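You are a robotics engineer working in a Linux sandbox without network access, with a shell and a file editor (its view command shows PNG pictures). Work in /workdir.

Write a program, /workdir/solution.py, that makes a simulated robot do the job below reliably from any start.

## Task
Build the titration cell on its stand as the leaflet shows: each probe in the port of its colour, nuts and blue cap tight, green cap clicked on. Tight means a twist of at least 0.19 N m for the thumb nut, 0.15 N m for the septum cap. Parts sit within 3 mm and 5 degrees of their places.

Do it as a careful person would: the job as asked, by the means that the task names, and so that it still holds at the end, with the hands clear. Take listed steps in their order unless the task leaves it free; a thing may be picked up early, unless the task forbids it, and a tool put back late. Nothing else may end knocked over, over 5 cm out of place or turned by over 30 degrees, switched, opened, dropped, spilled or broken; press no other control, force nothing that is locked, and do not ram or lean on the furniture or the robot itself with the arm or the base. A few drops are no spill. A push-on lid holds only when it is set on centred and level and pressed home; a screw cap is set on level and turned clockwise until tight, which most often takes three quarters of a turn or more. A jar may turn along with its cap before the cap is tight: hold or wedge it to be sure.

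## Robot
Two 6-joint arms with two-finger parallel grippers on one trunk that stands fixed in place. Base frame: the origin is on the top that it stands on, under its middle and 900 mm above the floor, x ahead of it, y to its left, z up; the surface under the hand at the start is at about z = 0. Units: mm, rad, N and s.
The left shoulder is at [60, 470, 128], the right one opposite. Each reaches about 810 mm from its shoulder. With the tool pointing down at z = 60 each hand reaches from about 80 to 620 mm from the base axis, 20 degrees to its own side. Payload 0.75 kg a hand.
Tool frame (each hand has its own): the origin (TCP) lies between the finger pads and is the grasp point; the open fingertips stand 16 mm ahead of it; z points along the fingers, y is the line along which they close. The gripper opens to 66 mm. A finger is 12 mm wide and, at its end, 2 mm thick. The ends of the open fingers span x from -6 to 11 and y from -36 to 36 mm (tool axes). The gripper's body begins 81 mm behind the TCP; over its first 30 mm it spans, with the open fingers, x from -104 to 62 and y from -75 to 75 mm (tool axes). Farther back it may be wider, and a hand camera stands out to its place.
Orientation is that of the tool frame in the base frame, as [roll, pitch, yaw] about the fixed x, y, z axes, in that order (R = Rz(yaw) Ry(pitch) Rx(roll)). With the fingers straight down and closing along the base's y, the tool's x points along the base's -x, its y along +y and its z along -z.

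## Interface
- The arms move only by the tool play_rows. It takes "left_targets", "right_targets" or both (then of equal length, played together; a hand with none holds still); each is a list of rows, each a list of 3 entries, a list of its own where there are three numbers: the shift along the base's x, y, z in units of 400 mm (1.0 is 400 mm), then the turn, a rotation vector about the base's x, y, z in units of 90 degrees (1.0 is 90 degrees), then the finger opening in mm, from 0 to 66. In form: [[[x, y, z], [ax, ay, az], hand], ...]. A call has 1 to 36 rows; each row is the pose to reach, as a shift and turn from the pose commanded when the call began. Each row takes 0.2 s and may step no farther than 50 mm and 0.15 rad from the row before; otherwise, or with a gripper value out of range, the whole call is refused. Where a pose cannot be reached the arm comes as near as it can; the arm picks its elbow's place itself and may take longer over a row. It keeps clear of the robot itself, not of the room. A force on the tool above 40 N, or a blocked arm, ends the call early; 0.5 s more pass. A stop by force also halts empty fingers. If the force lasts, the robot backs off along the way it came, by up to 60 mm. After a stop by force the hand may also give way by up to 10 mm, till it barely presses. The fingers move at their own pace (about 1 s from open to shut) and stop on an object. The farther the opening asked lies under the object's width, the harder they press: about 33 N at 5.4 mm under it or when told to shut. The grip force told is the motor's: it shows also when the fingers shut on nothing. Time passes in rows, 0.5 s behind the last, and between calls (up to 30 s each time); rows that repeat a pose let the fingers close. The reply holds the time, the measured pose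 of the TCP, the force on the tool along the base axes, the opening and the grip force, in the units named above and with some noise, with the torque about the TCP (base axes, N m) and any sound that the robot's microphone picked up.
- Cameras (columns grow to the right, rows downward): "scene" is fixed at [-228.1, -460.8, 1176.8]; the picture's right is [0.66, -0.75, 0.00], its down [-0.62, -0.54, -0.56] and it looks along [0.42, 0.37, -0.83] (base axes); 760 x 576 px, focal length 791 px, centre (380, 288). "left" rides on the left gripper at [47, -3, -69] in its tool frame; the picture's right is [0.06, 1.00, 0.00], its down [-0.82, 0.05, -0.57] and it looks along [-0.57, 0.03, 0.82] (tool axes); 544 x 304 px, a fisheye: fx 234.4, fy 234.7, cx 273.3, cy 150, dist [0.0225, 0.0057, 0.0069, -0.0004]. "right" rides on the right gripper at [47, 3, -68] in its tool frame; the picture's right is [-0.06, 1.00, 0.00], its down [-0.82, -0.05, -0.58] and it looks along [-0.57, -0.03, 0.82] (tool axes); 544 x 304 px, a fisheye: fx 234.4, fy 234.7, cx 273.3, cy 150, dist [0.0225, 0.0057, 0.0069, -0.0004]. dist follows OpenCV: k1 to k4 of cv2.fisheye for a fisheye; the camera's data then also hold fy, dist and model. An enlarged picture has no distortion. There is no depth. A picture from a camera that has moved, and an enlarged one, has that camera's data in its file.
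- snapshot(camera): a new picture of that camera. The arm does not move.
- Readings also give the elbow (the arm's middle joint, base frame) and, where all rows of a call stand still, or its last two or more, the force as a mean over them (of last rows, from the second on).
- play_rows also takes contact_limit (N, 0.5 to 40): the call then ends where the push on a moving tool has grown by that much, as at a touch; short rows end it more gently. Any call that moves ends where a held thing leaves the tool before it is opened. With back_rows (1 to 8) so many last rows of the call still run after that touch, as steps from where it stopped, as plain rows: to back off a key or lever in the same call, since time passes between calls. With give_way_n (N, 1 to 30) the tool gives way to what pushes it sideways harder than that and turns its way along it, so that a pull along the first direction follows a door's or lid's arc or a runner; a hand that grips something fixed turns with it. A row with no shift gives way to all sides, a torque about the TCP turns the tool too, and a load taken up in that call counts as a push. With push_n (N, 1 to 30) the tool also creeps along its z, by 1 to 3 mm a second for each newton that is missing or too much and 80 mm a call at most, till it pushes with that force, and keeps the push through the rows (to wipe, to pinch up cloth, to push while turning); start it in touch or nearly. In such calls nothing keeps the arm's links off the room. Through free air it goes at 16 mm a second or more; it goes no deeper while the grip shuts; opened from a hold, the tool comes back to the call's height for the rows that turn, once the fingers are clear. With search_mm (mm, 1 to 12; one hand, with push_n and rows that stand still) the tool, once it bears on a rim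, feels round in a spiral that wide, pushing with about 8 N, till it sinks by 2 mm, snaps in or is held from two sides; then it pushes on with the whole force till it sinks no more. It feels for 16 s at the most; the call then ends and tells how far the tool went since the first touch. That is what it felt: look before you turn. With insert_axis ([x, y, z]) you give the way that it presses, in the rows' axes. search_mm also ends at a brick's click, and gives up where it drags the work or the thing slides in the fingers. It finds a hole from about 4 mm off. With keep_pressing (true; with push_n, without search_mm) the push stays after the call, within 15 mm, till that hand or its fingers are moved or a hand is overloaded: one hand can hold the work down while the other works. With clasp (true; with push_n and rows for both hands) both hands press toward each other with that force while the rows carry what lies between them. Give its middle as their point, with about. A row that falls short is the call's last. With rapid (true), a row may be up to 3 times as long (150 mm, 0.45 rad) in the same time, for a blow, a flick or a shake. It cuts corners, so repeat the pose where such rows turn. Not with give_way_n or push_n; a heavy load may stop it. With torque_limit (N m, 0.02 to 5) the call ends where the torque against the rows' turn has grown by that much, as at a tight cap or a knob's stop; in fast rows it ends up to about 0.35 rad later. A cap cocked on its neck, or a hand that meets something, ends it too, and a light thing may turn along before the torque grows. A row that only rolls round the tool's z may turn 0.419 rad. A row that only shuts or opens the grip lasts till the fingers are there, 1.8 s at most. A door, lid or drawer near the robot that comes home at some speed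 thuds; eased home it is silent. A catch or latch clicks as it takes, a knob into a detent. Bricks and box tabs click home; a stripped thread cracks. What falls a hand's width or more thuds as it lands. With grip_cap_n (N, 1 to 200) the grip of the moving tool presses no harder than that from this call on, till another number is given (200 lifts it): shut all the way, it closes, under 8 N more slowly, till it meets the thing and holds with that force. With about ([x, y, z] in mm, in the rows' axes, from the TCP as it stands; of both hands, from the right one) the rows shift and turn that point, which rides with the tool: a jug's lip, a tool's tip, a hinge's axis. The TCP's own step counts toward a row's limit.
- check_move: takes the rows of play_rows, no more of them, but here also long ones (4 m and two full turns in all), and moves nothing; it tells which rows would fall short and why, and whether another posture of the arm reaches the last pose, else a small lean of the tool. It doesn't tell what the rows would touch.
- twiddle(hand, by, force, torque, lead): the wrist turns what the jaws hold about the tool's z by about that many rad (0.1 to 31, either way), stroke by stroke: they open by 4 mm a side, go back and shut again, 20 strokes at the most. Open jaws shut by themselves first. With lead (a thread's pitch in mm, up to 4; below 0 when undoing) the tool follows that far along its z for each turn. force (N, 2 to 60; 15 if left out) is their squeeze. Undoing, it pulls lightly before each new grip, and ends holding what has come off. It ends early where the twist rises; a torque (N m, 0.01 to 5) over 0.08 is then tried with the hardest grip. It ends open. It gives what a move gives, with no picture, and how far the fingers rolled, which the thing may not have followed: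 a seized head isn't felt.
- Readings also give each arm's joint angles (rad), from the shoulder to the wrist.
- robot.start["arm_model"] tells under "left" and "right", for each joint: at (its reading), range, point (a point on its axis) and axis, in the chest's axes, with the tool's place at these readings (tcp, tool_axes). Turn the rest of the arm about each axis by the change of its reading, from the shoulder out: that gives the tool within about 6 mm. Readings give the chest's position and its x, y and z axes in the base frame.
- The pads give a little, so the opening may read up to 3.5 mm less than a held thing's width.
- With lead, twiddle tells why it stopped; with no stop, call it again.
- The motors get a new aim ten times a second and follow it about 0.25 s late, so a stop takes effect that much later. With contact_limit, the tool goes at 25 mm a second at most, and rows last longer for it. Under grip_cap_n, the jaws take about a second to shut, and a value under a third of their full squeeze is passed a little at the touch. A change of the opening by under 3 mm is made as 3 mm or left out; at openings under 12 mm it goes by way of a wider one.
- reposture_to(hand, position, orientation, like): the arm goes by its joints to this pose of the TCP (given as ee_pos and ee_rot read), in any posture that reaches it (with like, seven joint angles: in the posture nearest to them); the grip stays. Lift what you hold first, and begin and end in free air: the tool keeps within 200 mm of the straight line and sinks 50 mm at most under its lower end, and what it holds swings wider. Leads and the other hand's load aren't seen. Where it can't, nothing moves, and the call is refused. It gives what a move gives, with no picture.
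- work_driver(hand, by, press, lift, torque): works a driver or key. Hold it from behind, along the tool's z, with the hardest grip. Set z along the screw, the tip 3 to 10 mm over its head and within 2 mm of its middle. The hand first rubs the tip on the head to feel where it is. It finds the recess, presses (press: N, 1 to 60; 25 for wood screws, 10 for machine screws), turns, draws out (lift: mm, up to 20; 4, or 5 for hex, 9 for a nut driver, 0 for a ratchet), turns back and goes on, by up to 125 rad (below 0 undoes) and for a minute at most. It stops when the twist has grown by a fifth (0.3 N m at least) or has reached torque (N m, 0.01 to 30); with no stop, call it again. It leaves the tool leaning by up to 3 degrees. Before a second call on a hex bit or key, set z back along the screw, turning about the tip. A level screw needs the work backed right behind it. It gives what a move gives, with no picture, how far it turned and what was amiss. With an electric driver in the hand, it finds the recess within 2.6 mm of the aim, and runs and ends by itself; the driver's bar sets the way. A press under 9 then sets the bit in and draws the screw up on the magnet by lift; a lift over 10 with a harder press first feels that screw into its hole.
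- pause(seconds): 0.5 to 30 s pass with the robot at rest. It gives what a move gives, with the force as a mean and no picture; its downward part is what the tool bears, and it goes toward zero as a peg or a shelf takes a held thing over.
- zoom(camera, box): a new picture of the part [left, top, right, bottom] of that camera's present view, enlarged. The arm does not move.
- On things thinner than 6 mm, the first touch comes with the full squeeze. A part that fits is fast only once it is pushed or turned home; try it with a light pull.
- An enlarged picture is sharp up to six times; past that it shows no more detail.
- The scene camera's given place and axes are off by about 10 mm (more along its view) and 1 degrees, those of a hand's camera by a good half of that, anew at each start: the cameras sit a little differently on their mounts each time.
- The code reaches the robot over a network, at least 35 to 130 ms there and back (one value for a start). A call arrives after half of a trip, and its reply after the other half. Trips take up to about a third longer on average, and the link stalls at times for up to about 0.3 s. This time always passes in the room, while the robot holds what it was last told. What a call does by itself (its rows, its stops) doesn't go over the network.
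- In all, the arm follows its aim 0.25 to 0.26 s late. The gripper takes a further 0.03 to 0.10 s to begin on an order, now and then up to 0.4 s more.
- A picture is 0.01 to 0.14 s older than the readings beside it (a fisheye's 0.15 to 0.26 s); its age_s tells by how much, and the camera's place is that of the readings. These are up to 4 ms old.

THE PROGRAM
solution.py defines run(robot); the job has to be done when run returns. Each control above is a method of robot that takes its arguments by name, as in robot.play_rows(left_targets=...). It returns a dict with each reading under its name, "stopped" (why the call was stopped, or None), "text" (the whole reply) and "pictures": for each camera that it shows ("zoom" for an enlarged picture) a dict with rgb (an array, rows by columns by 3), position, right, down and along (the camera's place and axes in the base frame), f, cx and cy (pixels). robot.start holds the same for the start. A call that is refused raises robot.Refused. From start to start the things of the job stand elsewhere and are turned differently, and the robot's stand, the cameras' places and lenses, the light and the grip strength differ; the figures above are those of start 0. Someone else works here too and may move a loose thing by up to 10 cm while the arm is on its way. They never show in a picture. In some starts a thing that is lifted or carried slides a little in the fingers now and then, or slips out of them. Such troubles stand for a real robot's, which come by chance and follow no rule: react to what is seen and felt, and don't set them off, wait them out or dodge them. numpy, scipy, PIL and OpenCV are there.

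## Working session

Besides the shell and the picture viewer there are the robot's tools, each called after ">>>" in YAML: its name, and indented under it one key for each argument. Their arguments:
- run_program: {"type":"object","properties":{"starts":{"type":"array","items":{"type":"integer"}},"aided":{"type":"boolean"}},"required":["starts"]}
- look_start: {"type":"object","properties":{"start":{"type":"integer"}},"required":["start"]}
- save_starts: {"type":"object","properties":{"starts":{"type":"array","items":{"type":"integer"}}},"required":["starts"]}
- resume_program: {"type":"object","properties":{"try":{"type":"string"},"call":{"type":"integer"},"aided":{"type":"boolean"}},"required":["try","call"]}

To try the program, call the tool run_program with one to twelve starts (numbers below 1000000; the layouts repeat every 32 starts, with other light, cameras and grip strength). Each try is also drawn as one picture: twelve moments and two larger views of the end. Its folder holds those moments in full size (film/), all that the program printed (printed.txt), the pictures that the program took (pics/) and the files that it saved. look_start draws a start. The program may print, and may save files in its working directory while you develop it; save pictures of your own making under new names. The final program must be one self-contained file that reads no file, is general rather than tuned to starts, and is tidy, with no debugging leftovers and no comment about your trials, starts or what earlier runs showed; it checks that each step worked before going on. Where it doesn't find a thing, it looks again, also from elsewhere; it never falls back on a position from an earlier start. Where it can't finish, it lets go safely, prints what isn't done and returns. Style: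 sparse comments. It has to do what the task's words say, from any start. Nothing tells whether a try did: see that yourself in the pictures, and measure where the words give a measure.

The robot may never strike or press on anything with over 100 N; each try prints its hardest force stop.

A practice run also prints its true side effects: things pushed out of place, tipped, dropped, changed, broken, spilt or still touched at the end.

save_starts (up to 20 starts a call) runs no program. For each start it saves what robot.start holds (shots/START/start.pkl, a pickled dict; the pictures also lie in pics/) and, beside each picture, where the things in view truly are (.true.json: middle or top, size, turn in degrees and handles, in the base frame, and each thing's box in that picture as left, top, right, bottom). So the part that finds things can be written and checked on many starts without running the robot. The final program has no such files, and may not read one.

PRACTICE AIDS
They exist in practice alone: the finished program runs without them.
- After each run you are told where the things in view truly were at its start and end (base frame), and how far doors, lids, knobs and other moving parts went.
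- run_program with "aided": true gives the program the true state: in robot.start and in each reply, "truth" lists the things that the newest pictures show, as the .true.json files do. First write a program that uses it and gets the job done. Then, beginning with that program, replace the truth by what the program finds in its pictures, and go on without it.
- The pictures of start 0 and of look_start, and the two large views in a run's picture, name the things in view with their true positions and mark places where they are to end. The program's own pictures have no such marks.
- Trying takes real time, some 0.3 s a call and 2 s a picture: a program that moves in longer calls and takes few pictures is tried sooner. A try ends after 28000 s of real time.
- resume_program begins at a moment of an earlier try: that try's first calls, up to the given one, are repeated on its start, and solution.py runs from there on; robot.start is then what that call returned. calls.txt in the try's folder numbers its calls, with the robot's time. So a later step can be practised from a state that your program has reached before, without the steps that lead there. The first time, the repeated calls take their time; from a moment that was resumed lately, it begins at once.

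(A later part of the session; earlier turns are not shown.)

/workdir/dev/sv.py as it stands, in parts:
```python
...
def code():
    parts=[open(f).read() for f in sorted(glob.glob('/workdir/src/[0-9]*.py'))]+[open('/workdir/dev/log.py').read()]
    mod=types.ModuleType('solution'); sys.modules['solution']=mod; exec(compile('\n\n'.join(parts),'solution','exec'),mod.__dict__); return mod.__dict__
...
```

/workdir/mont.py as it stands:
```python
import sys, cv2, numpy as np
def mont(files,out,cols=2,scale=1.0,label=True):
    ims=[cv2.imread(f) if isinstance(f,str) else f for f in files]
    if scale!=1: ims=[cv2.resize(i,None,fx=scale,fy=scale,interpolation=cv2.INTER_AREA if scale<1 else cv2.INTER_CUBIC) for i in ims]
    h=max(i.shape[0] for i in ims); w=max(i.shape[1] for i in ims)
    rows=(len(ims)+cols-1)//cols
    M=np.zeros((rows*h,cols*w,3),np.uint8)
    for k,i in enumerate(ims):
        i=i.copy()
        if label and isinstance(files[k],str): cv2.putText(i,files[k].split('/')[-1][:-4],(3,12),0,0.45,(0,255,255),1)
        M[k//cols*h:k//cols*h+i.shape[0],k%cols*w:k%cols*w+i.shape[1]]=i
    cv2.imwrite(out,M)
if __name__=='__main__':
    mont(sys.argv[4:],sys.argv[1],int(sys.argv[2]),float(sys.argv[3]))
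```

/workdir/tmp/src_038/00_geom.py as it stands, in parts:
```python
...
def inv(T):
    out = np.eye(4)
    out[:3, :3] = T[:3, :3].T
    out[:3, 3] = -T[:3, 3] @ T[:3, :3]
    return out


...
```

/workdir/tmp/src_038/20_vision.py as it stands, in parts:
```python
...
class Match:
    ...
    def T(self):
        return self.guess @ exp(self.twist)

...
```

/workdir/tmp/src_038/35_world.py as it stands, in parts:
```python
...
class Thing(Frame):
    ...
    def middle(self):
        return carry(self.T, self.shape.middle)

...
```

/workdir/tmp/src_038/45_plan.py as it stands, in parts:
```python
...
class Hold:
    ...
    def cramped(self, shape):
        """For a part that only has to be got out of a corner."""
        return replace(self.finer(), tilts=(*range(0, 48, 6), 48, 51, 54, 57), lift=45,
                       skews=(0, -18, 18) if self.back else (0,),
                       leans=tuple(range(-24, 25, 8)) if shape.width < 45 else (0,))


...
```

```bash
cd /workdir; bash dev/sm.sh 038_start{76,82,66,69,72,74,75,78,80,83,100}; grep -h "septum" <(bash dev/sm.sh 036_start35 037_start67 | tr ';' '\n')
```

```text
== 038_start76: The cell is built. calls 725 cpu 66 real 1966 
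; 39 centring ring l12 e-0 s-1.0 <-+ t0.3 a0.3 z-0.6>; 63 glass l24 [68 FIND glass] [69 RECOVER glass False] [71 trouble the glass was not where it had been]; 71 glass l0 e0 s-0.8 <+. t0.4 a0.7 z-0.6>; 98 cross l13 [106 trouble the cross has slipped out of the fingers] [106 FIND cross] [107 RECOVER cross False]; 113 cross l13 s-1.3 <+. t0.2 a0.3 z0.1>; 139 seal ring l0 s-0.4 <++ t0.1 a0.3 z-0.9>; 163 head l0 e1 s0.5 <++ t0.1 a0.4 z-0.8>; 189 nut r24 e3 s0.9; 211 nut l0 T5.55 F; 255 nut r33 e2 s-1.8; 279 nut l0 T5.55 F; 322 nut r0 e3 s-1.2 T5.55 F; 379 nut r0 T1.04 T; 412 nut l0 T0.33 T; 447 nut l0 T0.35 T; 478 nut l0 T0.10 T; 500 septum r12 e4 e0 s-0.4 <+. t0.1 a0.4 z-0.2>; 529 blue cap r12 e7 s4.5; 551 blue cap l0 T1.40 F; 576 blue cap l0 T0.69 T; 596 electrode r24 e0 s-0.2 <+. t0.2 a0.3 z0.1>; 622 dosing tip r33 e4 s0.7 <+. t0.3 a0.2 z0.4>; 648 drying tube r24 e1 s0.1 <+. t0.3 a0.4 z0.2>; 672 drain tube r24 e-0 s-0.5 <+. t0.2 a0.3 z0.5>; 698 green cap l24 e2 HEARD:snap s-10.5 <++ t0.1 a0.2 z0.3>
== 038_start82: The cell is built. calls 714 cpu 64 real 1828 
; 40 centring ring l12 e2 s-1.2 <++ t0.3 a0.6 z-0.3>; 66 glass l0 e1 s-0.2 <+. t0.2 a1.4 z-0.5>; 91 cross r40 s-0.1; 119 cross l13 s-0.8 <+. t0.5 a1.9 z-0.5>; 151 seal ring l0 s-0.4 <++ t0.1 a1.0 z-0.8>; 176 head l0 e-1 s-0.8 <++ t0.0 a0.5 z-0.6>; 203 nut l0 e4 s0.5 T5.55 F; 259 nut l40 e4 s-1.5; 282 nut l0 T5.55 F; 322 nut r24 e1 s-1.8; 347 nut l0 T5.55 F; 390 nut l0 T0.81 T; 412 nut l0 T0.33 T; 440 nut l0 T0.31 T; 465 nut l0 T0.05 T; 483 septum l24 e-1 s-1.0 <+. t0.4 a0.5 z-0.1>; 508 blue cap l33 e5 s-0.2; 529 blue cap l0 T1.40 F; 549 blue cap l0 T0.64 T; 566 drying tube l24 e0 s0.4 <+. t0.2 a0.1 z0.4>; 595 drain tube l24 e1 s0.5 <+- t0.1 a0.6 z0.5>; 619 dosing tip l40 e3 s-0.7 <+- t0.2 a0.2 z0.4>; 646 electrode r40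 e2 s-0.0 <.- t0.0 a0.0 z0.0>; 681 green cap l40 e3 HEARD:snap s-8.2 <++ t0.3 a0.2 z0.3>
== 038_start66: The cell is built. calls 713 cpu 72 real 1882 
; 50 centring ring l12 e2 s-0.4 <++ t0.2 a0.9 z-0.7>; 75 glass l0 e1 s-0.7 <+. t0.3 a1.4 z-0.6>; 105 cross r33 s0.5; 132 cross l13 s-0.5 <+. t0.9 a0.8 z-0.6>; 159 seal ring l0 s-0.3 <++ t0.2 a0.4 z-0.8>; 181 head l0 [201 trouble stopped in row 6 (left hand): the force on the tool changed by as much as was aske] e14 s4.6 <++ t0.2 a0.5 z-0.9>; 207 nut l24 e2 s-1.3; 226 nut l0 T5.55 F; 266 nut r33 e7 e4 s1.0; 294 nut l0 T5.55 F; 337 nut r0 e5 e1 s-1.8; 364 nut r0 T5.55 F; 404 nut r0 T0.81 T; 423 nut l0 T0.25 T; 445 nut l0 T0.32 T; 472 nut l0 T0.04 T; 488 septum r24 e4 e-0 s-0.6 <++ t0.4 a0.7 z-0.2>; 519 blue cap l12 e6 s4.4; 544 blue cap l0 T1.40 F; 564 blue cap l0 T0.69 T; 583 electrode r24 e1 s-0.8 <++ t0.1 a0.0 z0.0>; 612 dosing tip r33 e0 s-0.0 <++ t0.2 a0.3 z-0.1>; 636 drying tube r24 e10 e3 s1.5 <++ t0.4 a0.1 z0.5>; 662 drain tube r24 e1 s0.2 <++ t0.2 a0.4 z0.3>; 686 green cap l24 e3 HEARD:snap s-0.7 <++ t0.1 a0.4 z0.2>
== 038_start69: The cell is built. calls 752 cpu 70 real 1971 
; 40 centring ring l12 [47 FIND centring ring] [48 RECOVER centring ring False] [48 trouble the centring ring was not where it had been]; 48 centring ring l12 e2 s-1.7 <++ t0.1 a0.6 z-1.0>; 75 glass l0 e1 s-0.7 <+. t0.2 a1.6 z-0.7>; 100 cross r33 s-0.4; 124 cross l13 s-1.4 <+. t0.7 a1.8 z-0.7>; 155 seal ring l0 s-1.0 <++ t0.1 a0.8 z-1.0>; 179 head l0 e0 s-1.2 <++ t0.1 a0.5 z-1.2>; 202 nut r48* [220 RECOVER nut True] s-0.5; 225 nut l12 e1 s-2.0; 249 nut l0 T5.55 F; 289 nut r45 e5 e-1 s-1.8; 314 nut l0 T5.55 F; 358 nut r33 e5 e-1 s-1.9; 388 nut l0 T5.55 F; 431 nut l0 T0.88 T; 456 nut l0 T0.29 T; 479 nut l0 T0.34 T; 506 nut l0 T0.01 T; 522 septum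 l24 e1 s-1.0 <++ t0.1 a0.2 z-0.4>; 549 blue cap r40 e4 s0.1; 572 blue cap l0 T1.40 F; 595 blue cap l0 T0.66 T; 613 drain tube l24 e-0 s-0.5 <++ t0.3 a0.2 z-0.2>; 641 drying tube l33 e0 s-0.3 <++ t0.1 a0.4 z-0.0>; 667 dosing tip l45 e0 s-0.7 <.+ t0.2 a0.4 z-0.1>; 696 electrode r40 e2 s-0.2 <.+ t0.4 a0.5 z-0.4>; 725 green cap l0 e2 HEARD:snap s-0.1 <++ t0.0 a0.4 z0.2>
== 038_start72: The cell is built. calls 741 cpu 65 real 1843 
[40 DRAG [ 57. -33.] [45. 60.] ['septum'] [184. 130.] 87]; 40 septum l24 s0.7; 78 centring ring l12 e-0 s-0.9 <++ t0.0 a0.6 z-0.8>; 104 glass l0 e1 s-0.8 <+. t0.3 a0.4 z-0.4>; 131 cross l13 s-0.6 <+. t0.1 a0.8 z-0.5>; 156 seal ring l0 s-0.4 <++ t0.2 a0.7 z-1.0>; 177 head l0 e-0 s-0.2 <++ t0.2 a0.3 z-0.7>; 204 nut l0 e1 s-1.4 T5.55 F; 257 nut l12 e-0 s-2.0; 276 nut l0 T5.55 F; 316 nut r0 s-0.3; 341 nut l12 e1 s-2.0; 365 nut l0 T5.55 F; 405 nut l0 T0.88 T; 429 nut l0 T0.30 T; 453 nut l0 T0.34 T; 481 nut l0 T0.01 T; 497 septum l24 e1 s-0.9 <++ t0.4 a0.4 z-0.4>; 524 blue cap l12 e10 e6 s3.8; 549 blue cap l0 T1.40 F; 569 blue cap l0 T0.65 T; 586 rack r0; 601 dosing tip l33 e1 s-0.2 <++ t0.3 a0.2 z0.1>; 627 drain tube l12 e1 s0.7 <++ t0.3 a0.3 z0.3>; 650 drying tube l24 e1 s0.5 <++ t0.4 a0.5 z0.1>; 676 electrode l40 e2 s-1.7 <++ t0.1 a0.0 z-0.0>; 700 green cap r45 e9 HEARD:snap e0 s-1.1 <++ t0.1 a0.5 z0.2>; 728 rack r0
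== 038_start74: The cell is built. calls 769 cpu 73 real 2002 
[39 DRAG [ 57. -33.] [-15. -30.] [] [304. -51.] -91] [58 FIND stand] [59 RECOVER stand False]; 65 centring ring r12 e0 s-1.0 <+. t0.2 a0.2 z-0.9>; 91 glass r24 e5 e-2 s-2.4 <+. t0.1 a1.4 z-0.7>; 119 cross r13 s0.1 <+. t0.2 a1.0 z-0.3>; 144 seal ring l24 [155 FIND seal ring] [156 RECOVER seal ring False] [156 trouble the seal ring was not where it had been]; 156 seal ring l24 s-0.2 <++ t0.2 a0.7 z-0.3>; 183 head l24 e-0 s-0.3 <++ t0.1 a0.6 z-0.4>; 212 nut r0 e-2 s-2.0; 235 nut r0 T5.55 F; 275 nut r0 e2 s-0.5 T5.55 F; 330 nut r0 e1 s-1.3 T5.55 F; 384 nut r0 T1.02 T; 410 nut r0 T0.20 T; 434 nut r0 T0.43 T; 466 nut r0 T0.05 T; 481 septum l24 e0 s-0.5 <++ t0.2 a0.2 z-0.2>; 507 blue cap r12 e8 s4.6; 530 blue cap r0 T1.40 F; 550 blue cap r0 T0.70 T; 567 electrode r0 e1 s-0.3 <-. t0.0 a0.0 z0.0>; 596 dosing tip r0 e1 s0.4 <+. t0.2 a0.1 z0.6>; 620 drying tube r0 e2 s0.5 <+. t0.4 a0.6 z0.3>; 645 drain tube r0 e1 s0.7 <+. t4.2 a8.2 z3.1>; 672 drain tube r0 [683 RECOVER drain tube True] e1 s1.1 <+. t4.0 a7.6 z3.4>; 703 drain tube r0 e69 [723 FEEL 68.66] e64 e1 s-2.2 <-. t0.0 a0.0 z0.0>; 744 green cap r0 e1 HEARD:snap s-4.2 <+. t0.3 a0.2 z-0.3>
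== 038_start75: The cell is built. calls 842 cpu 64 real 2005 
[40 DRAG [ 0. 66.] [60. 0.] ['glass'] [187. 204.] -92]; 40 glass l0 s0.6; 74 centring ring l12 e-1 s-1.7 <++ t0.1 a0.4 z-1.1>; 101 glass l0 e0 s-1.2 <+. t0.2 a1.5 z-0.7>; 128 cross l24 s-0.2; 151 cross l13 s-0.6 <+. t0.7 a0.6 z-0.6>; 178 seal ring l0 s-1.4 <++ t0.1 a0.7 z-1.4>; 202 head l0 [219 trouble stopped in row 5 (left hand): the force on the tool changed by as much as was aske] e13 s13.0 <++ t0.1 a0.7 z12.7>; 225 head l0 [234 trouble stopped in row 3 (left hand): the force on the tool changed by as much as was aske] e9 s7.2 <++ t0.1 a0.4 z-1.6>; 240 nut l0 [248 FIND nut] [249 RECOVER nut False] [249 trouble the nut was not where it had been]; 249 nut l12 e1 s-1.7; 270 nut l0 T5.55 F; 310 nut r33 s0.7; 336 nut l24 e4 s-0.0; 363 nut l0 T5.55 F; 404 nut r33 e5 e2 s-2.5; 435 nut l0 T5.55 F; 478 nut l0 T0.83 T; 499 nut l0 T0.26 T; 526 nut l0 T0.40 T; 554 nut l0 T0.06 T; 571 septum r0 s-0.3; 596 septum l0 e0 s0.3 <++ t0.5 a0.7 z-0.3>; 623 blue cap l40 e6 s3.6; 646 blue cap l0 T1.40 F; 667 blue cap l0 T0.69 T; 684 dosing tip l33 e12 s12.2 <++ t0.2 a0.3 z-0.2>; 710 electrode l40 e0 s-0.6 <++ t0.2 a0.2 z-0.2>; 736 drain tube l12 e0 s-0.7 <++ t0.1 a0.2 z-0.2>; 765 drying tube l24 e5 s0.5 <++ t0.1 a0.3 z-0.3>; 790 green cap r0 s-0.5; 812 green cap l0 e3 HEARD:snap s0.0 <++ t0.4 a0.4 z0.3>
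== 038_start78: The cell is built. calls 766 cpu 74 real 1983 
; 40 centring ring l12 e3 e1 s0.5 <++ t0.2 a0.2 z0.1>; 66 glass l0 e-0 s-0.5 <+. t0.5 a1.4 z-0.5>; 93 cross l34* s-0.4; 111 cross l13 s-0.4 <+. t0.0 a0.7 z-0.2>; 137 seal ring l0 s0.3 <++ t0.2 a0.9 z0.1>; 161 head l0 [178 trouble stopped in row 6 (left hand): the force on the tool changed by as much as was aske] e15 s7.2 <++ t0.2 a0.6 z0.0>; 184 nut l0 e2 s-0.7 T5.55 F; 238 nut l12 e0 s-0.6; 260 nut l0 T5.55 F; 300 nut l24 e1 s-0.7; 319 nut l0 T5.55 F; 359 nut l0 T0.82 T; 378 nut l0 T0.39 T; 410 nut l0 T0.37 T; 443 nut l0 T0.05 T; 461 septum r33 s1.1; 487 septum l24 e1 s-0.7 <++ t0.3 a0.4 z-0.3>; 517 blue cap l12 e7 s3.7; 537 blue cap l0 T1.40 F; 557 blue cap l0 T0.67 T; 574 rack r0; 588 dosing tip l33 e0 s-0.2 <++ t0.2 a0.3 z0.4>; 617 electrode l40 e1 s-0.0 <++ t0.1 a0.1 z-0.1>; 647 drain tube l12 e0 s0.2 <-+ t0.1 a0.1 z0.1>; 675 drying tube l24 e1 s0.5 <++ t0.2 a0.2 z0.2>; 702 green cap r0 s1.8; 725 green cap l12 e1 HEARD:snap s-0.0 <++ t0.3 a0.2 z0.1>; 751 rack r0
== 038_start80: The cell is built. calls 692 cpu 58 real 1922 
; 40 centring ring l12 e-1 s-1.7 <-+ t0.3 a0.7 z-0.7>; 65 glass l12 e-1 s-1.9 <+. t0.3 a0.9 z-0.4>; 92 cross r0 s-1.6; 117 cross l13 s-1.1 <+. t0.3 a0.7 z-0.5>; 145 seal ring l0 s-0.3 <++ t0.1 a0.6 z-0.6>; 166 head l0 e1 s-0.4 <++ t0.0 a0.6 z-0.4>; 191 nut l0 e1 s-1.4 T5.55 F; 244 nut l12 e2 s-1.8; 265 nut l0 T5.55 F; 306 nut l33 e1 s-1.5; 326 nut l0 T5.55 F; 366 nut l0 T0.88 T; 398 nut l0 T0.41 T; 430 nut l0 T0.34 T; 464 nut l0 T0.03 T; 480 septum l0 e0 s-0.1 <++ t0.2 a0.4 z-0.3>; 503 blue cap l12 e6 s1.4; 523 blue cap l0 T1.40 F; 543 blue cap l0 T0.67 T; 561 drying tube l24 e-0 s-0.4 <++ t0.2 a0.2 z0.0>; 585 drain tube l24 e-0 s-0.4 <++ t0.3 a0.2 z-0.1>; 610 dosing tip r40 e3 s-0.2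 <++ t0.2 a0.2 z0.3>; 638 electrode l52 e0 s-1.0 <.+ t0.4 a0.2 z0.1>; 668 green cap l12 e2 HEARD:snap s-1.6 <++ t0.2 a0.2 z0.2>
== 038_start83: The cell is built. calls 768 cpu 70 real 1960 
[43 DRAG [ 0. 66.] [ 30. -15.] [] [199. -25.] -107]; 56 centring ring l12 e-1 s-1.8 <-+ t0.2 a0.7 z-1.0>; 81 glass l0 e1 s-1.9 <+. t0.5 a1.0 z-0.6>; 109 cross r9* [119 trouble the hand does not get to its place]; 119 cross r15* [128 trouble the hand does not get to its place]; 128 cross r12* s-1.6; 150 cross r13 s1.2 <+. t0.7 a2.3 z0.4>; 177 cross r13 s-0.2 <+. t0.3 a1.2 z-0.2>; 201 seal ring l0 s0.3 <+. t0.3 a1.7 z-0.9>; 228 head l12 e0 s-0.2 <+. t0.2 a0.5 z-0.6>; 255 nut r12 e2 s-1.9; 282 nut r0 T5.55 F; 323 nut r12 e2 s-1.9; 347 nut r0 T5.55 F; 388 nut r0 e1 s-2.0; 410 nut r0 T5.55 F; 450 nut r0 T0.93 T; 483 nut r0 T0.20 T; 506 nut r0 T0.32 T; 533 nut r0 T0.05 T; 549 septum r12 e4 e-1 s-1.1 <++ t0.5 a0.4 z-0.2>; 578 blue cap r0 e4 s1.6; 599 blue cap r0 T1.40 F; 619 blue cap r0 T0.65 T; 636 electrode r0 e1 s-0.2 <++ t0.2 a0.5 z0.0>; 664 dosing tip r12 e0 s-0.6 <++ t0.2 a0.2 z0.1>; 690 drying tube r0 e0 s-0.2 <++ t0.4 a0.5 z-0.1>; 715 drain tube r0 e0 s0.1 <++ t0.0 a0.3 z0.1>; 742 green cap r24 e3 HEARD:snap s-2.9 <++ t0.2 a0.3 z0.2>
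== 038_start100: The cell is built. calls 933 cpu 76 real 2307 
[40 DRAG [ 0. 66.] [ -75. -210.] ['head', 'centring ring', 'glass'] [544. -94.] 91]; 40 head r0 s-0.1; 62 centring ring r0 s0.7; 84 glass r0 s0.6 [122 DRAG [ 0. 66.] [-45. -90.] [] [ 496. -165.] 128]; 135 centring ring r12 e-1 s-1.1 <-+ t0.6 a0.3 z-0.8>; 159 glass r0 e3 s-0.6 <+. t0.2 a1.3 z-0.5>; 184 cross l73* s-0.4; 207 cross r13 s-1.0 <+. t0.3 a1.6 z-0.1>; 235 seal ring r12 s-0.8 <++ t0.3 a0.3 z-0.8>; 259 head r0 e1 s-1.4 <++ t0.2 a0.3 z-0.9>; 283 nut r24 e2 s-1.4; 304 nut r0 T5.55 F; 344 nut l24 s2.2; 368 nut r0 e0 s-1.9; 391 nut r0 T5.55 F; 432 nut l33 s0.1; 459 nut r0 e2 s-1.6 T5.55 F; 518 nut r0 T0.84 T; 540 nut r0 T0.28 T; 564 nut r0 T0.32 T; 588 nut r0 T0.00 T; 604 septum r24 e1 s-0.6 <++ t0.5 a0.2 z-0.3>; 630 blue cap l33 s0.1; 653 blue cap r0 e6 s2.6 T1.40 F; 691 blue cap r0 T0.66 T; 708 green cap l12 [717 FIND green cap] [718 RECOVER green cap False] [718 trouble the green cap was not where it had been]; 718 green cap l45 s-0.7; 745 rack l0; 758 dosing tip r33 e0 s0.1 <++ t0.1 a0.4 z-0.2>; 786 drain tube r12 e0 s-0.1 <++ t0.1 a0.1 z-0.1>; 809 drying tube r12 e5 s0.3 <++ t0.2 a0.3 z0.0>; 835 electrode r45 e1 s0.0 <++ t0.3 a0.4 z-0.0>; 861 green cap l45 s-0.4; 889 green cap r12 e2 HEARD:snap s-0.4 <++ t0.5 a0.2 z0.1>; 917 rack l0
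 599 septum l32* s0.3
 622 septum r0 e2 s1.4 <++ t0.2 a0.3 z-0.3>
 572 septum l32* s-0.1
 595 septum r0 e1 s0.6 <++ t0.4 a0.2 z-0.1>
```

```bash
cd /workdir; python mont.py tmp/m.png 3 1 runs/038_start99/ov/{656,658,666,669}.jpg runs/038_start99/ov/670.jpg; grep -c "slipped" runs/03[2-8]_*/log.txt | grep -v ":0"; grep -h "slipped" runs/03[2-8]_*/log.txt
```

```text
runs/032_start14/log.txt:1
runs/036_start47/log.txt:1
runs/038_start76/log.txt:1
 47 trouble the centring ring has slipped out of the fingers
220 trouble the cross has slipped out of the fingers
106 trouble the cross has slipped out of the fingers
```

View /workdir/tmp/m.png

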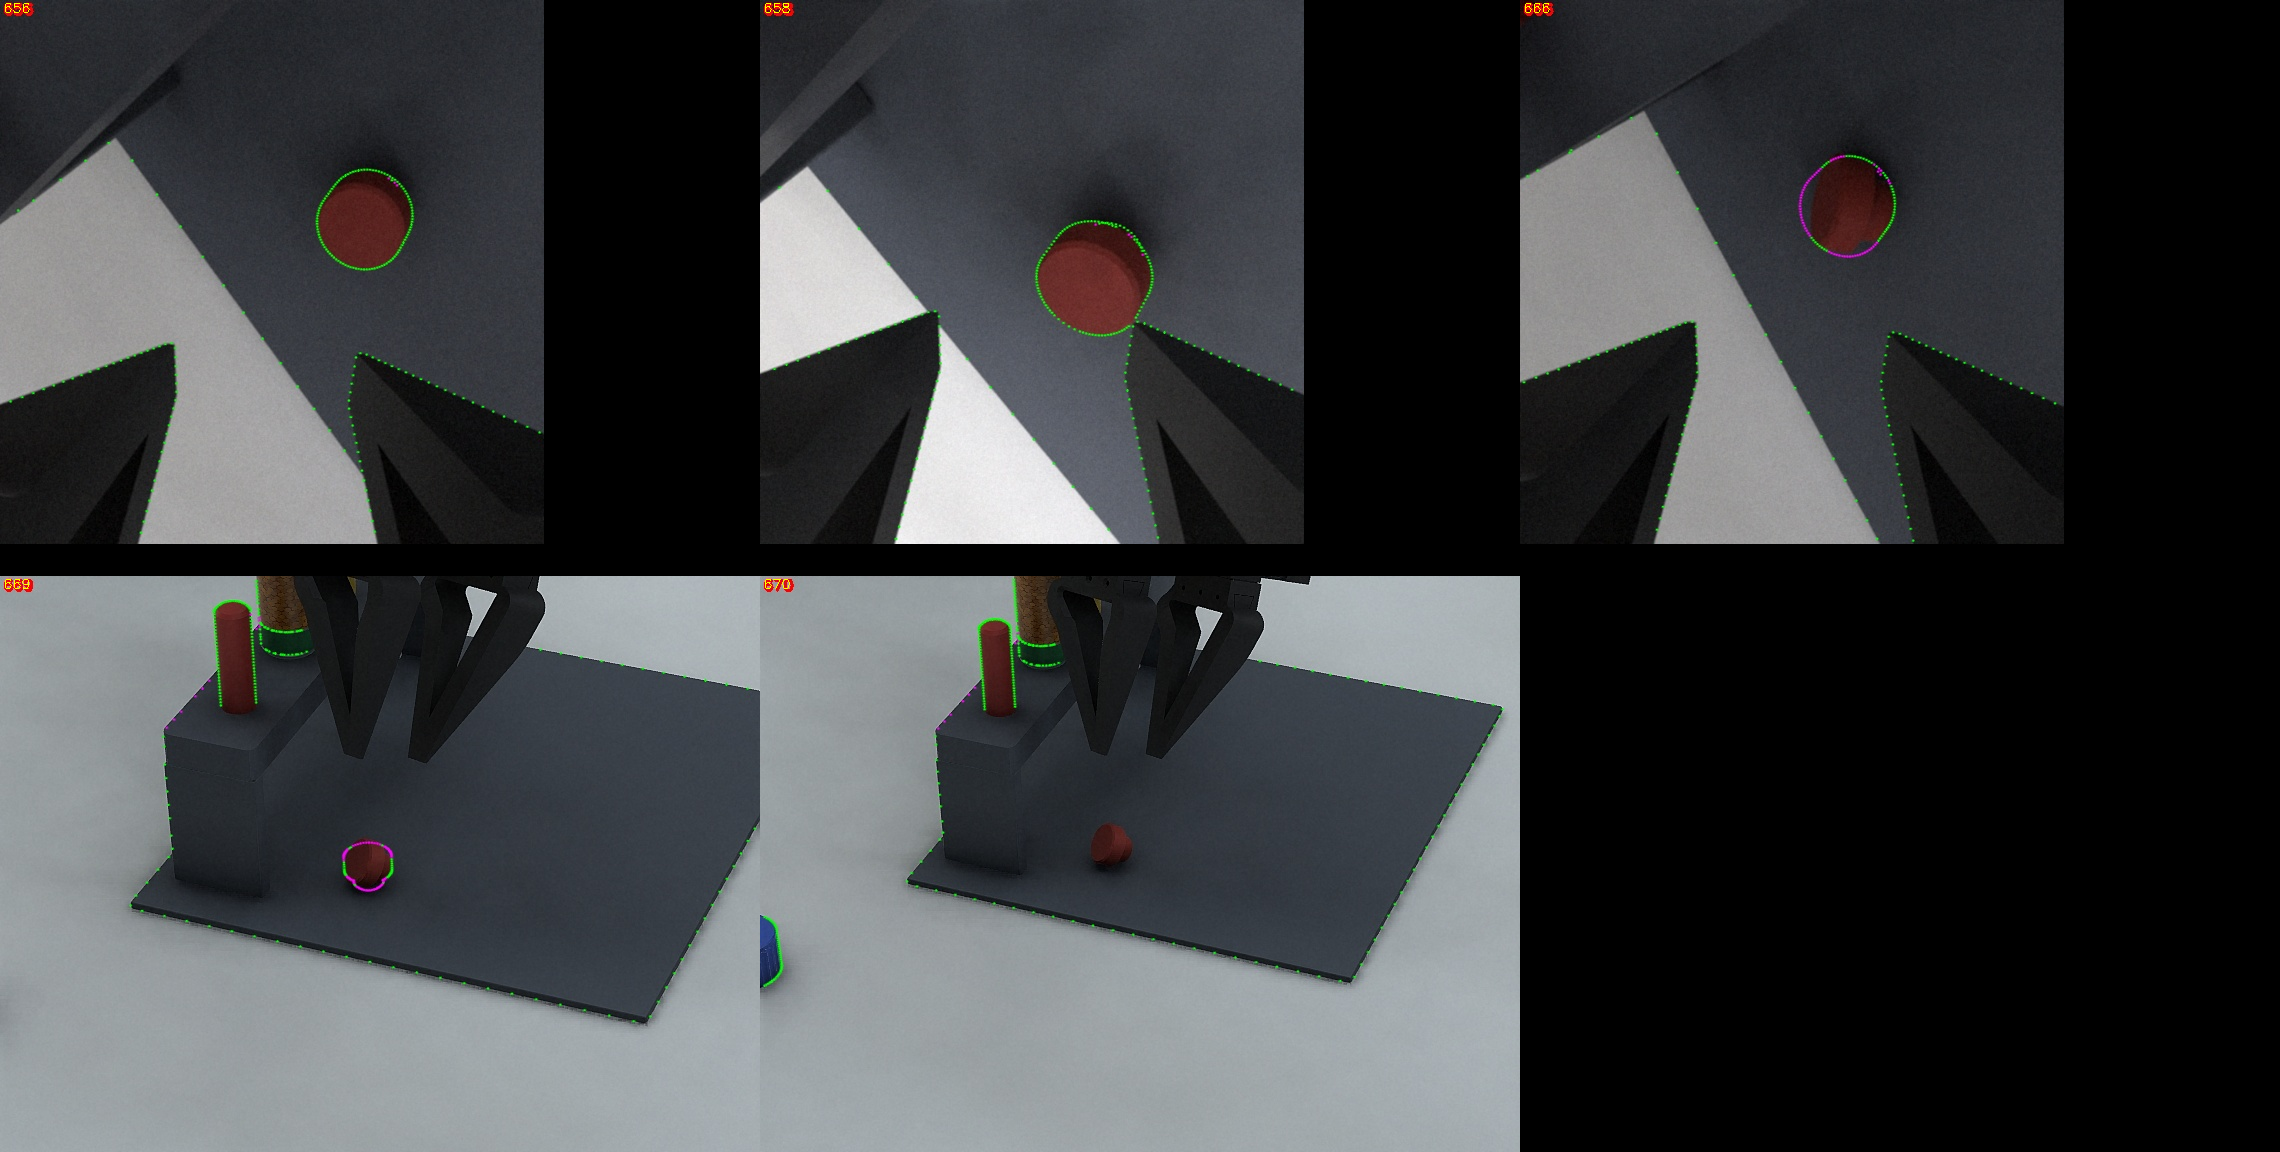

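```bash
cd /workdir; cat dev/rp.py; cat dev/log.py | head -150
```

```text
"""Offline replay of a run folder with its own solution.py, from a checkpoint."""
import pickle,json,glob,os,sys,cv2,numpy as np,tempfile,types
sys.path.insert(0,'/workdir')
from mont import mont
class End(BaseException): pass
def files(run):
    folder='/workdir/runs/'+run; calls=pickle.load(open(folder+'/calls.pkl','rb'))
    fs=sorted([f for f in glob.glob(folder+'/pics/*.png') if int(os.path.basename(f).split('_')[0])>0],key=lambda f:int(os.path.basename(f).split('_')[0]))
    idx=[n for n,c in enumerate(calls,1) if c[0] in('zoom','snapshot')]
    assert len(fs)==len(idx),(len(fs),len(idx))
    return calls,dict(zip(idx,fs))
def picture(f):
    d=json.load(open(f[:-4]+'.json')); d['rgb']=cv2.imread(f)[...,::-1].copy(); return d
def replay(run,ck,hook,upto=10**9,patch=None):
    """hook(ns,job,n) is called before each call n+1, that is after call n has been digested."""
    folder='/workdir/runs/'+run; calls,pics=files(run); os.chdir(tempfile.mkdtemp())
    mod=types.ModuleType('solution'); sys.modules['solution']=mod; ns=mod.__dict__
    exec(compile(open(folder+'/solution.py').read(),'solution','exec'),ns); ns['_save']=lambda J:None
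    if patch: patch(ns)
    D=ns['D']; D.n=ck; box={}
    class R:
        start={'truth':[]}; Refused=type('Refused',(Exception,),{})
        def __getattr__(s,name):
            def f(**k):
                n=D.n; hook(ns,box['J'],n-1)
                if n>min(upto,len(calls)): raise End
                c=calls[n-1]; assert c[0]==name,(n,name,c[0]); rep=dict(c[2])
                if n in pics: rep['pictures']={'zoom' if name=='zoom' else k['camera']:picture(pics[n])}
                return rep
            return f
    box['J']=ns['load_job']('%s/ck_%03d.pkl'%(folder,ck),ns['Proxy'](R()))
    try: getattr(box['J'],'work',box['J'].build)()
    except End: pass
    return ns,box['J']
# ---- development logging
import os, pickle, time, re, traceback
np.set_printoptions(suppress=True, precision=2, linewidth=200)
NAMES={'cell stirrer stand':'stand','centring ring':'centring ring','glass titration cell':'glass','stirring cross':'cross','seal ring':'seal ring','cell head':'head','rubber septum':'septum','drying tube':'drying tube','platinum electrode':'electrode','dosing tip':'dosing tip','drain tube':'drain tube','thumb nut':'nut','septum cap':'blue cap','vent cap':'green cap','probe holder':'rack'}
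class D: n=0; truth=[]; f=None; job=None; stop_after=None; resume=None; pic=0; rgb=None; ms=[]; t0=time.time(); calls=[]; focus=None; brief=[]
def note(*a):
    if D.f is None: D.f=open('log.txt','w')
    print('%3d'%D.n,*[('%.2f'%x if isinstance(x,float) else x) for x in a],file=D.f,flush=True)
def tru(th):
    c=[u for u in D.truth if NAMES.get(u['name'])==th.kind]
    if not c: return ''
    u=min(c,key=lambda u:norm(np.array(u['centre'])-th.middle))
    return 'true %s tilt%d z%s est-true %s'%(np.array(u['centre']),u['tilt'],u['foot_top_z'],(th.middle-u['centre']).round(1))
class Proxy:
    def __init__(s,r): s.r=r; s.start=r.start; s.Refused=r.Refused; D.truth=r.start.get('truth',[])
    def __getattr__(s,name):
        def f(**k):
            D.n+=1; rep=getattr(s.r,name)(**k)
            if rep.get('truth'):
                new=rep['truth']; names={u['name'] for u in new}; D.truth=new+[u for u in D.truth if u['name'] not in names]
            if name in('zoom','snapshot'):
                D.rgb=next(iter(rep['pictures'].values()))['rgb']; D.box=k.get('box')
            else:
                side=k.get('hand') or ('left' if 'left_targets' in k else 'right'); rows=k.get(side+'_targets',[])
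                extra=[l for l in rep['text'].split('\n') if not re.match(r'(t|left_.*|right_.*|chest.*|stopped):|\w+ joints allow',l)]
                note('   .',name[:4],side[0],len(rows),'t%.0f'%rep['t'],'p',np.array(rep[side+'_ee_pos']),'F',np.array(rep[side+'_ft_force']),'Mz',rep[side+'_moment'][2],'q%.2f'%rep[side+'_joint angles'][6],'w',rep[side+'_width'],rep[side+'_grasp_force'],rep['stopped'] or '',' | '.join(extra)[:400])
            D.calls.append((name,k,{a:b for a,b in rep.items() if a!='pictures'}))
            return rep
        return f
def wrap_(cls,name,before=None,after=None):
    old=getattr(cls,name)
    def new(self,*a,**k):
        if before: before(self,*a,**k)
        r=old(self,*a,**k)
        if after: after(self,r,*a,**k)
        return r
    setattr(cls,name,new)
def _tracked(W,ms):
    img=np.ascontiguousarray(D.rgb[...,::-1])
    for m in list(ms.values())+D.ms:
        if m.count<12 or not hasattr(m,'fits') or len(m.fits)!=len(m.points): continue
        for u,f in zip(m.picture.project(m.T,m.points,m.normals)[0],m.fits):
            if (abs(u)<5000).all(): cv2.circle(img,tuple(int(x) for x in np.round(u*16)),10,(0,255,0) if f>.5 else (255,0,255),-1,cv2.LINE_AA,4)
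    os.makedirs('ov',exist_ok=True); cv2.putText(img,str(D.n),(3,14),0,.5,(0,0,255),2); cv2.imwrite('ov/%03d.jpg'%D.n,img)
    note('   #',W.source[0],'f%d'%W.picture.f,*['fing%d/%d'%(m.score*100,m.surprise) for m in D.ms],*['%s%d/%d%s'%(t.kind[:4],m.score*100,m.surprise,'' if m.seen else '!(%d)'%(m.shown*100)) for t,m in ms.items() if m.count>=12]); D.ms=[]
    th=D.focus
    if th is not None and th.known:
        s=tru(th)
        if isinstance(th.parent,Frame) and not isinstance(th.parent,Thing) and D.grip is not None: s+=' inhand %s'%(log(D.grip@th.local)*[57,57,57,1,1,1]).round(1)
        note('     ',th.kind,s, '| stand',tru(W['stand'])[-18:])
wrap_(World,'track_all',after=_tracked)
wrap_(World,'recover',after=lambda W,r,th,*a:note('RECOVER',th.kind,r))
wrap_(World,'see_fingers',after=lambda W,m:D.ms.append(m))
wrap_(World,'discover',after=lambda W,r,th,*a,**k: r and note('found',th.kind,th.middle,tru(th)))
def _pick(J,arm,th,plan): D.focus,D.grip=th,plan.grip; note('PICK',th.kind,arm.side,'slope %d%s'%(plan.slope,'*'*(plan.hold.care<1)),th.middle.round())
wrap_(Hands,'approach',before=_pick)
wrap_(Hands,'place',before=lambda J,arm,seat,hold:note('PLACE',arm.held.kind,seat.T[:3,3]))
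wrap_(Hands,'turn',before=lambda J,th,thread,*a:note('TURN',th.kind,*a))
wrap_(Lookout,'find',before=lambda J,th:note('FIND',th.kind))
def _fit(J,seat):
    J.seat=seat
    note('STEP',seat.kind,'real %.0f cpu %.0f'%(time.time()-D.t0,time.process_time()))
    _save(J)
    if D.stop_after is not None and len(J.todo)<=D.stop_after: raise Trouble('dev stop')
def _save(J):
    pickle.dump(D.calls,open('calls.pkl','wb'))
    keep=J.robot,J.lenses,J.world.picture; J.robot=J.world.picture=None; J.lenses={k:{a:v[a] for a in('f','cx','cy')} for k,v in J.lenses.items()}
    for a in J.arms.values(): a.robot=None
    for t in J.world.things: t.shape=None
    import sys,io
    class P(pickle.Pickler):
        def persistent_id(s,o):
            if o is GROUND: return 'GROUND'
            if isinstance(o,type) and globals().get(o.__name__) is o: return o.__name__
    with open('ck_%03d.pkl'%D.n,'wb') as f: P(f).dump(J)
    for t in J.world.things: t.shape=SHAPES[t.kind]
    J.robot,J.lenses,J.world.picture=keep
    for a in J.arms.values(): a.robot=J.robot
wrap_(Job,'fit',before=_fit)
for _n in('bring_stand','bring_rack','return_rack'): wrap_(Job,_n,before=lambda J,*a,**k:_save(J))
wrap_(Hands,'slide',before=lambda J,g:(setattr(D,'W',J.world),note('SLIDE',(g-J.world['rack'].T)[:2,3])))
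wrap_(Arm,'haul',before=lambda a,g,*k:note('HAUL',pose_miss(a.limb.tool.T,g)[3:],tru(D.W['stand'])),after=lambda a,r,g,*k:note('HAULED',pose_miss(a.limb.tool.T,g)[3:],tru(D.W['stand'])))
wrap_(Hands,'pull',before=lambda J,d:setattr(D,'W',J.world))
def _trouble(self,*a): Exception.__init__(self,*a); note('trouble',*a)
Trouble.__init__=_trouble
def _place(J,arm,seat,hold): D.seat=seat; D.arm=arm
wrap_(Hands,'place',before=_place)
def _off(tag):
    return lambda arm,*a,**k: arm.held and note(tag,D.seat.offset(arm.held)[2])
wrap_(Arm,'press',before=_off('entered'))
wrap_(Arm,'feel_for_hole',before=_off('FEEL'),after=lambda a,r,n:_off('entered')(a))
wrap_(Arm,'relax',before=_off('seated'))
def _look(J,r,*a,**k): D.sights=getattr(D,'sights',[])[-1:]+[r]
wrap_(Lookout,'look',after=_look)
wrap_(Hands,'inspect',after=lambda J,r,arm,th:note('ended',[(th in s.seen,th in s.missed) for s in D.sights],log(inv(J.seat.local())@th.local)*(57,57,57,1,1,1)))
wrap_(Arm,'screw',after=lambda a,r,*k:note('turned',r[0]/2/np.pi,r[1]))
_plan_drag=plan_drag
def plan_drag(W,*a):
    d=_plan_drag(W,*a); st=W['stand']
    if d: note('DRAG',d.rod[:2].round(),d.shift[:2],[t.kind for t in d.blocking],st.T[:2,3].round(),round(yaw_of(st.T)/DEG))
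    return d
_oldfit=Job.fit
def _skipfit(J,seat):
    try: return _oldfit(J,seat)
    except Trouble as t:
        note('SKIPPED',seat.kind,t)
        if not getattr(D,'skip',0) or any(a.held for a in J.arms.values()) or 'dev stop' in str(t) or seat.thread: raise
Job.fit=_skipfit
def load_job(path,robot):
    class U(pickle.Unpickler):
        def persistent_load(s,i): return globals()[i]
    J=U(open(path,'rb')).load(); J.robot=robot; J.world.source=None
    for a in J.arms.values(): a.robot=robot
    for t in J.world.things: t.shape=SHAPES[t.kind]
    J.seats=seats(J.world); J.todo=[next(n for n in J.seats if n.kind==s.kind and norm(n.nominal[:2,3]-vars(s).get('local',vars(s).get('nominal'))[:2,3])<1) for s in J.todo]
    return J
_run=run
def run(robot):
    robot=Proxy(robot)
    try:
        if D.resume:
            D.n=int(D.resume.split('_')[-1][:-4]); J=load_job(D.resume,robot)
            try:
                J.build()
            except Trouble as t: print('Stopped:',t)
            print('left',J.finish())
        else: _run(robot)
    except Exception: note(traceback.format_exc()); print(traceback.format_exc()[-600:])
    print('calls',D.n,'cpu %.0f real %.0f'%(time.process_time(),time.time()-D.t0),*D.brief)
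    pickle.dump(D.calls,open('calls.pkl','wb'))
```

```bash
cd /workdir/dev; cat > pk.py <<'E'
"""pk.py RUN CK kind: picks of a thing at a checkpoint with the present src."""
from sv import *
def at(run,ck):
    os.chdir(tempfile.mkdtemp()); ns=code()
    class R: start={'truth':[]}; Refused=Exception
    return ns,ns['load_job']('/workdir/runs/%s/ck_%03d.pkl'%(run,ck),ns['Proxy'](R()))
if __name__=='__main__':
    ns,J=at(sys.argv[1],int(sys.argv[2])); W=J.world; th=W[sys.argv[3]]; H=ns['HOLDS'][th.kind]
    print(th.middle.round(1),(np.linalg.inv(W['rack'].T)@th.T)[:3,3].round(1))
    for hold in (H,H.cramped(th.shape)):
        picks=sorted(ns['plan_picks'](W,th,th.T,hold),key=lambda p:p.cost)
        for p in picks[:12]:
            g=p.grip; print(p.side,p.slope,round(p.cost,1),'lean %.0f'%np.degrees(np.arcsin(g[2,1])),'tilt %.0f'%np.degrees(np.arcsin(g[2,0])),'yaw %.0f'%np.degrees(ns['yaw_of'](th.T@g)))
    mv=ns['plan_move'](W,th,J.todo[0]); print(mv and (mv[0].T[:3,3].round(),mv[1].slope,mv[1].cost))
E
ls ../runs/038_start99/ck* ../runs/037_start67/ck* | tr '\n' ' '; python pk.py 038_start99 650 septum;  python pk.py 037_start67 572 septum
```

```text
../runs/037_start67/ck_040.pkl ../runs/037_start67/ck_151.pkl ../runs/037_start67/ck_164.pkl ../runs/037_start67/ck_177.pkl ../runs/037_start67/ck_201.pkl ../runs/037_start67/ck_227.pkl ../runs/037_start67/ck_251.pkl ../runs/037_start67/ck_272.pkl ../runs/037_start67/ck_299.pkl ../runs/037_start67/ck_361.pkl ../runs/037_start67/ck_414.pkl ../runs/037_start67/ck_572.pkl ../runs/037_start67/ck_622.pkl ../runs/037_start67/ck_682.pkl ../runs/037_start67/ck_719.pkl ../runs/037_start67/ck_747.pkl ../runs/037_start67/ck_771.pkl ../runs/037_start67/ck_797.pkl ../runs/037_start67/ck_828.pkl ../runs/037_start67/ck_850.pkl ../runs/038_start99/ck_040.pkl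 ../runs/038_start99/ck_149.pkl ../runs/038_start99/ck_163.pkl ../runs/038_start99/ck_176.pkl ../runs/038_start99/ck_201.pkl ../runs/038_start99/ck_228.pkl ../runs/038_start99/ck_278.pkl ../runs/038_start99/ck_302.pkl ../runs/038_start99/ck_326.pkl ../runs/038_start99/ck_389.pkl ../runs/038_start99/ck_456.pkl ../runs/038_start99/ck_650.pkl ../runs/038_start99/ck_910.pkl [539.6  87.9  11. ] [-70.2  17.    4. ]
left 66.0 81.7 lean -24 tilt -16 yaw 137
left 96.0 123.9 lean -24 tilt -43 yaw 114
(array([340., -80.,   0.]), 66.0, np.float64(83.65613258195948))
[539.6  89.1  11. ] [-70.3  16.7   4. ]
left 32.0 64.5 lean -16 tilt 0 yaw -180
left 66.0 80.7 lean -24 tilt -16 yaw 138
left 60.0 90.3 lean -24 tilt -11 yaw 145
left 72.0 95.8 lean -24 tilt -22 yaw 130
left 96.0 126.9 lean -24 tilt -43 yaw 114
(array([340., -80.,   0.]), 32.0, np.float64(65.99643933571078))
```

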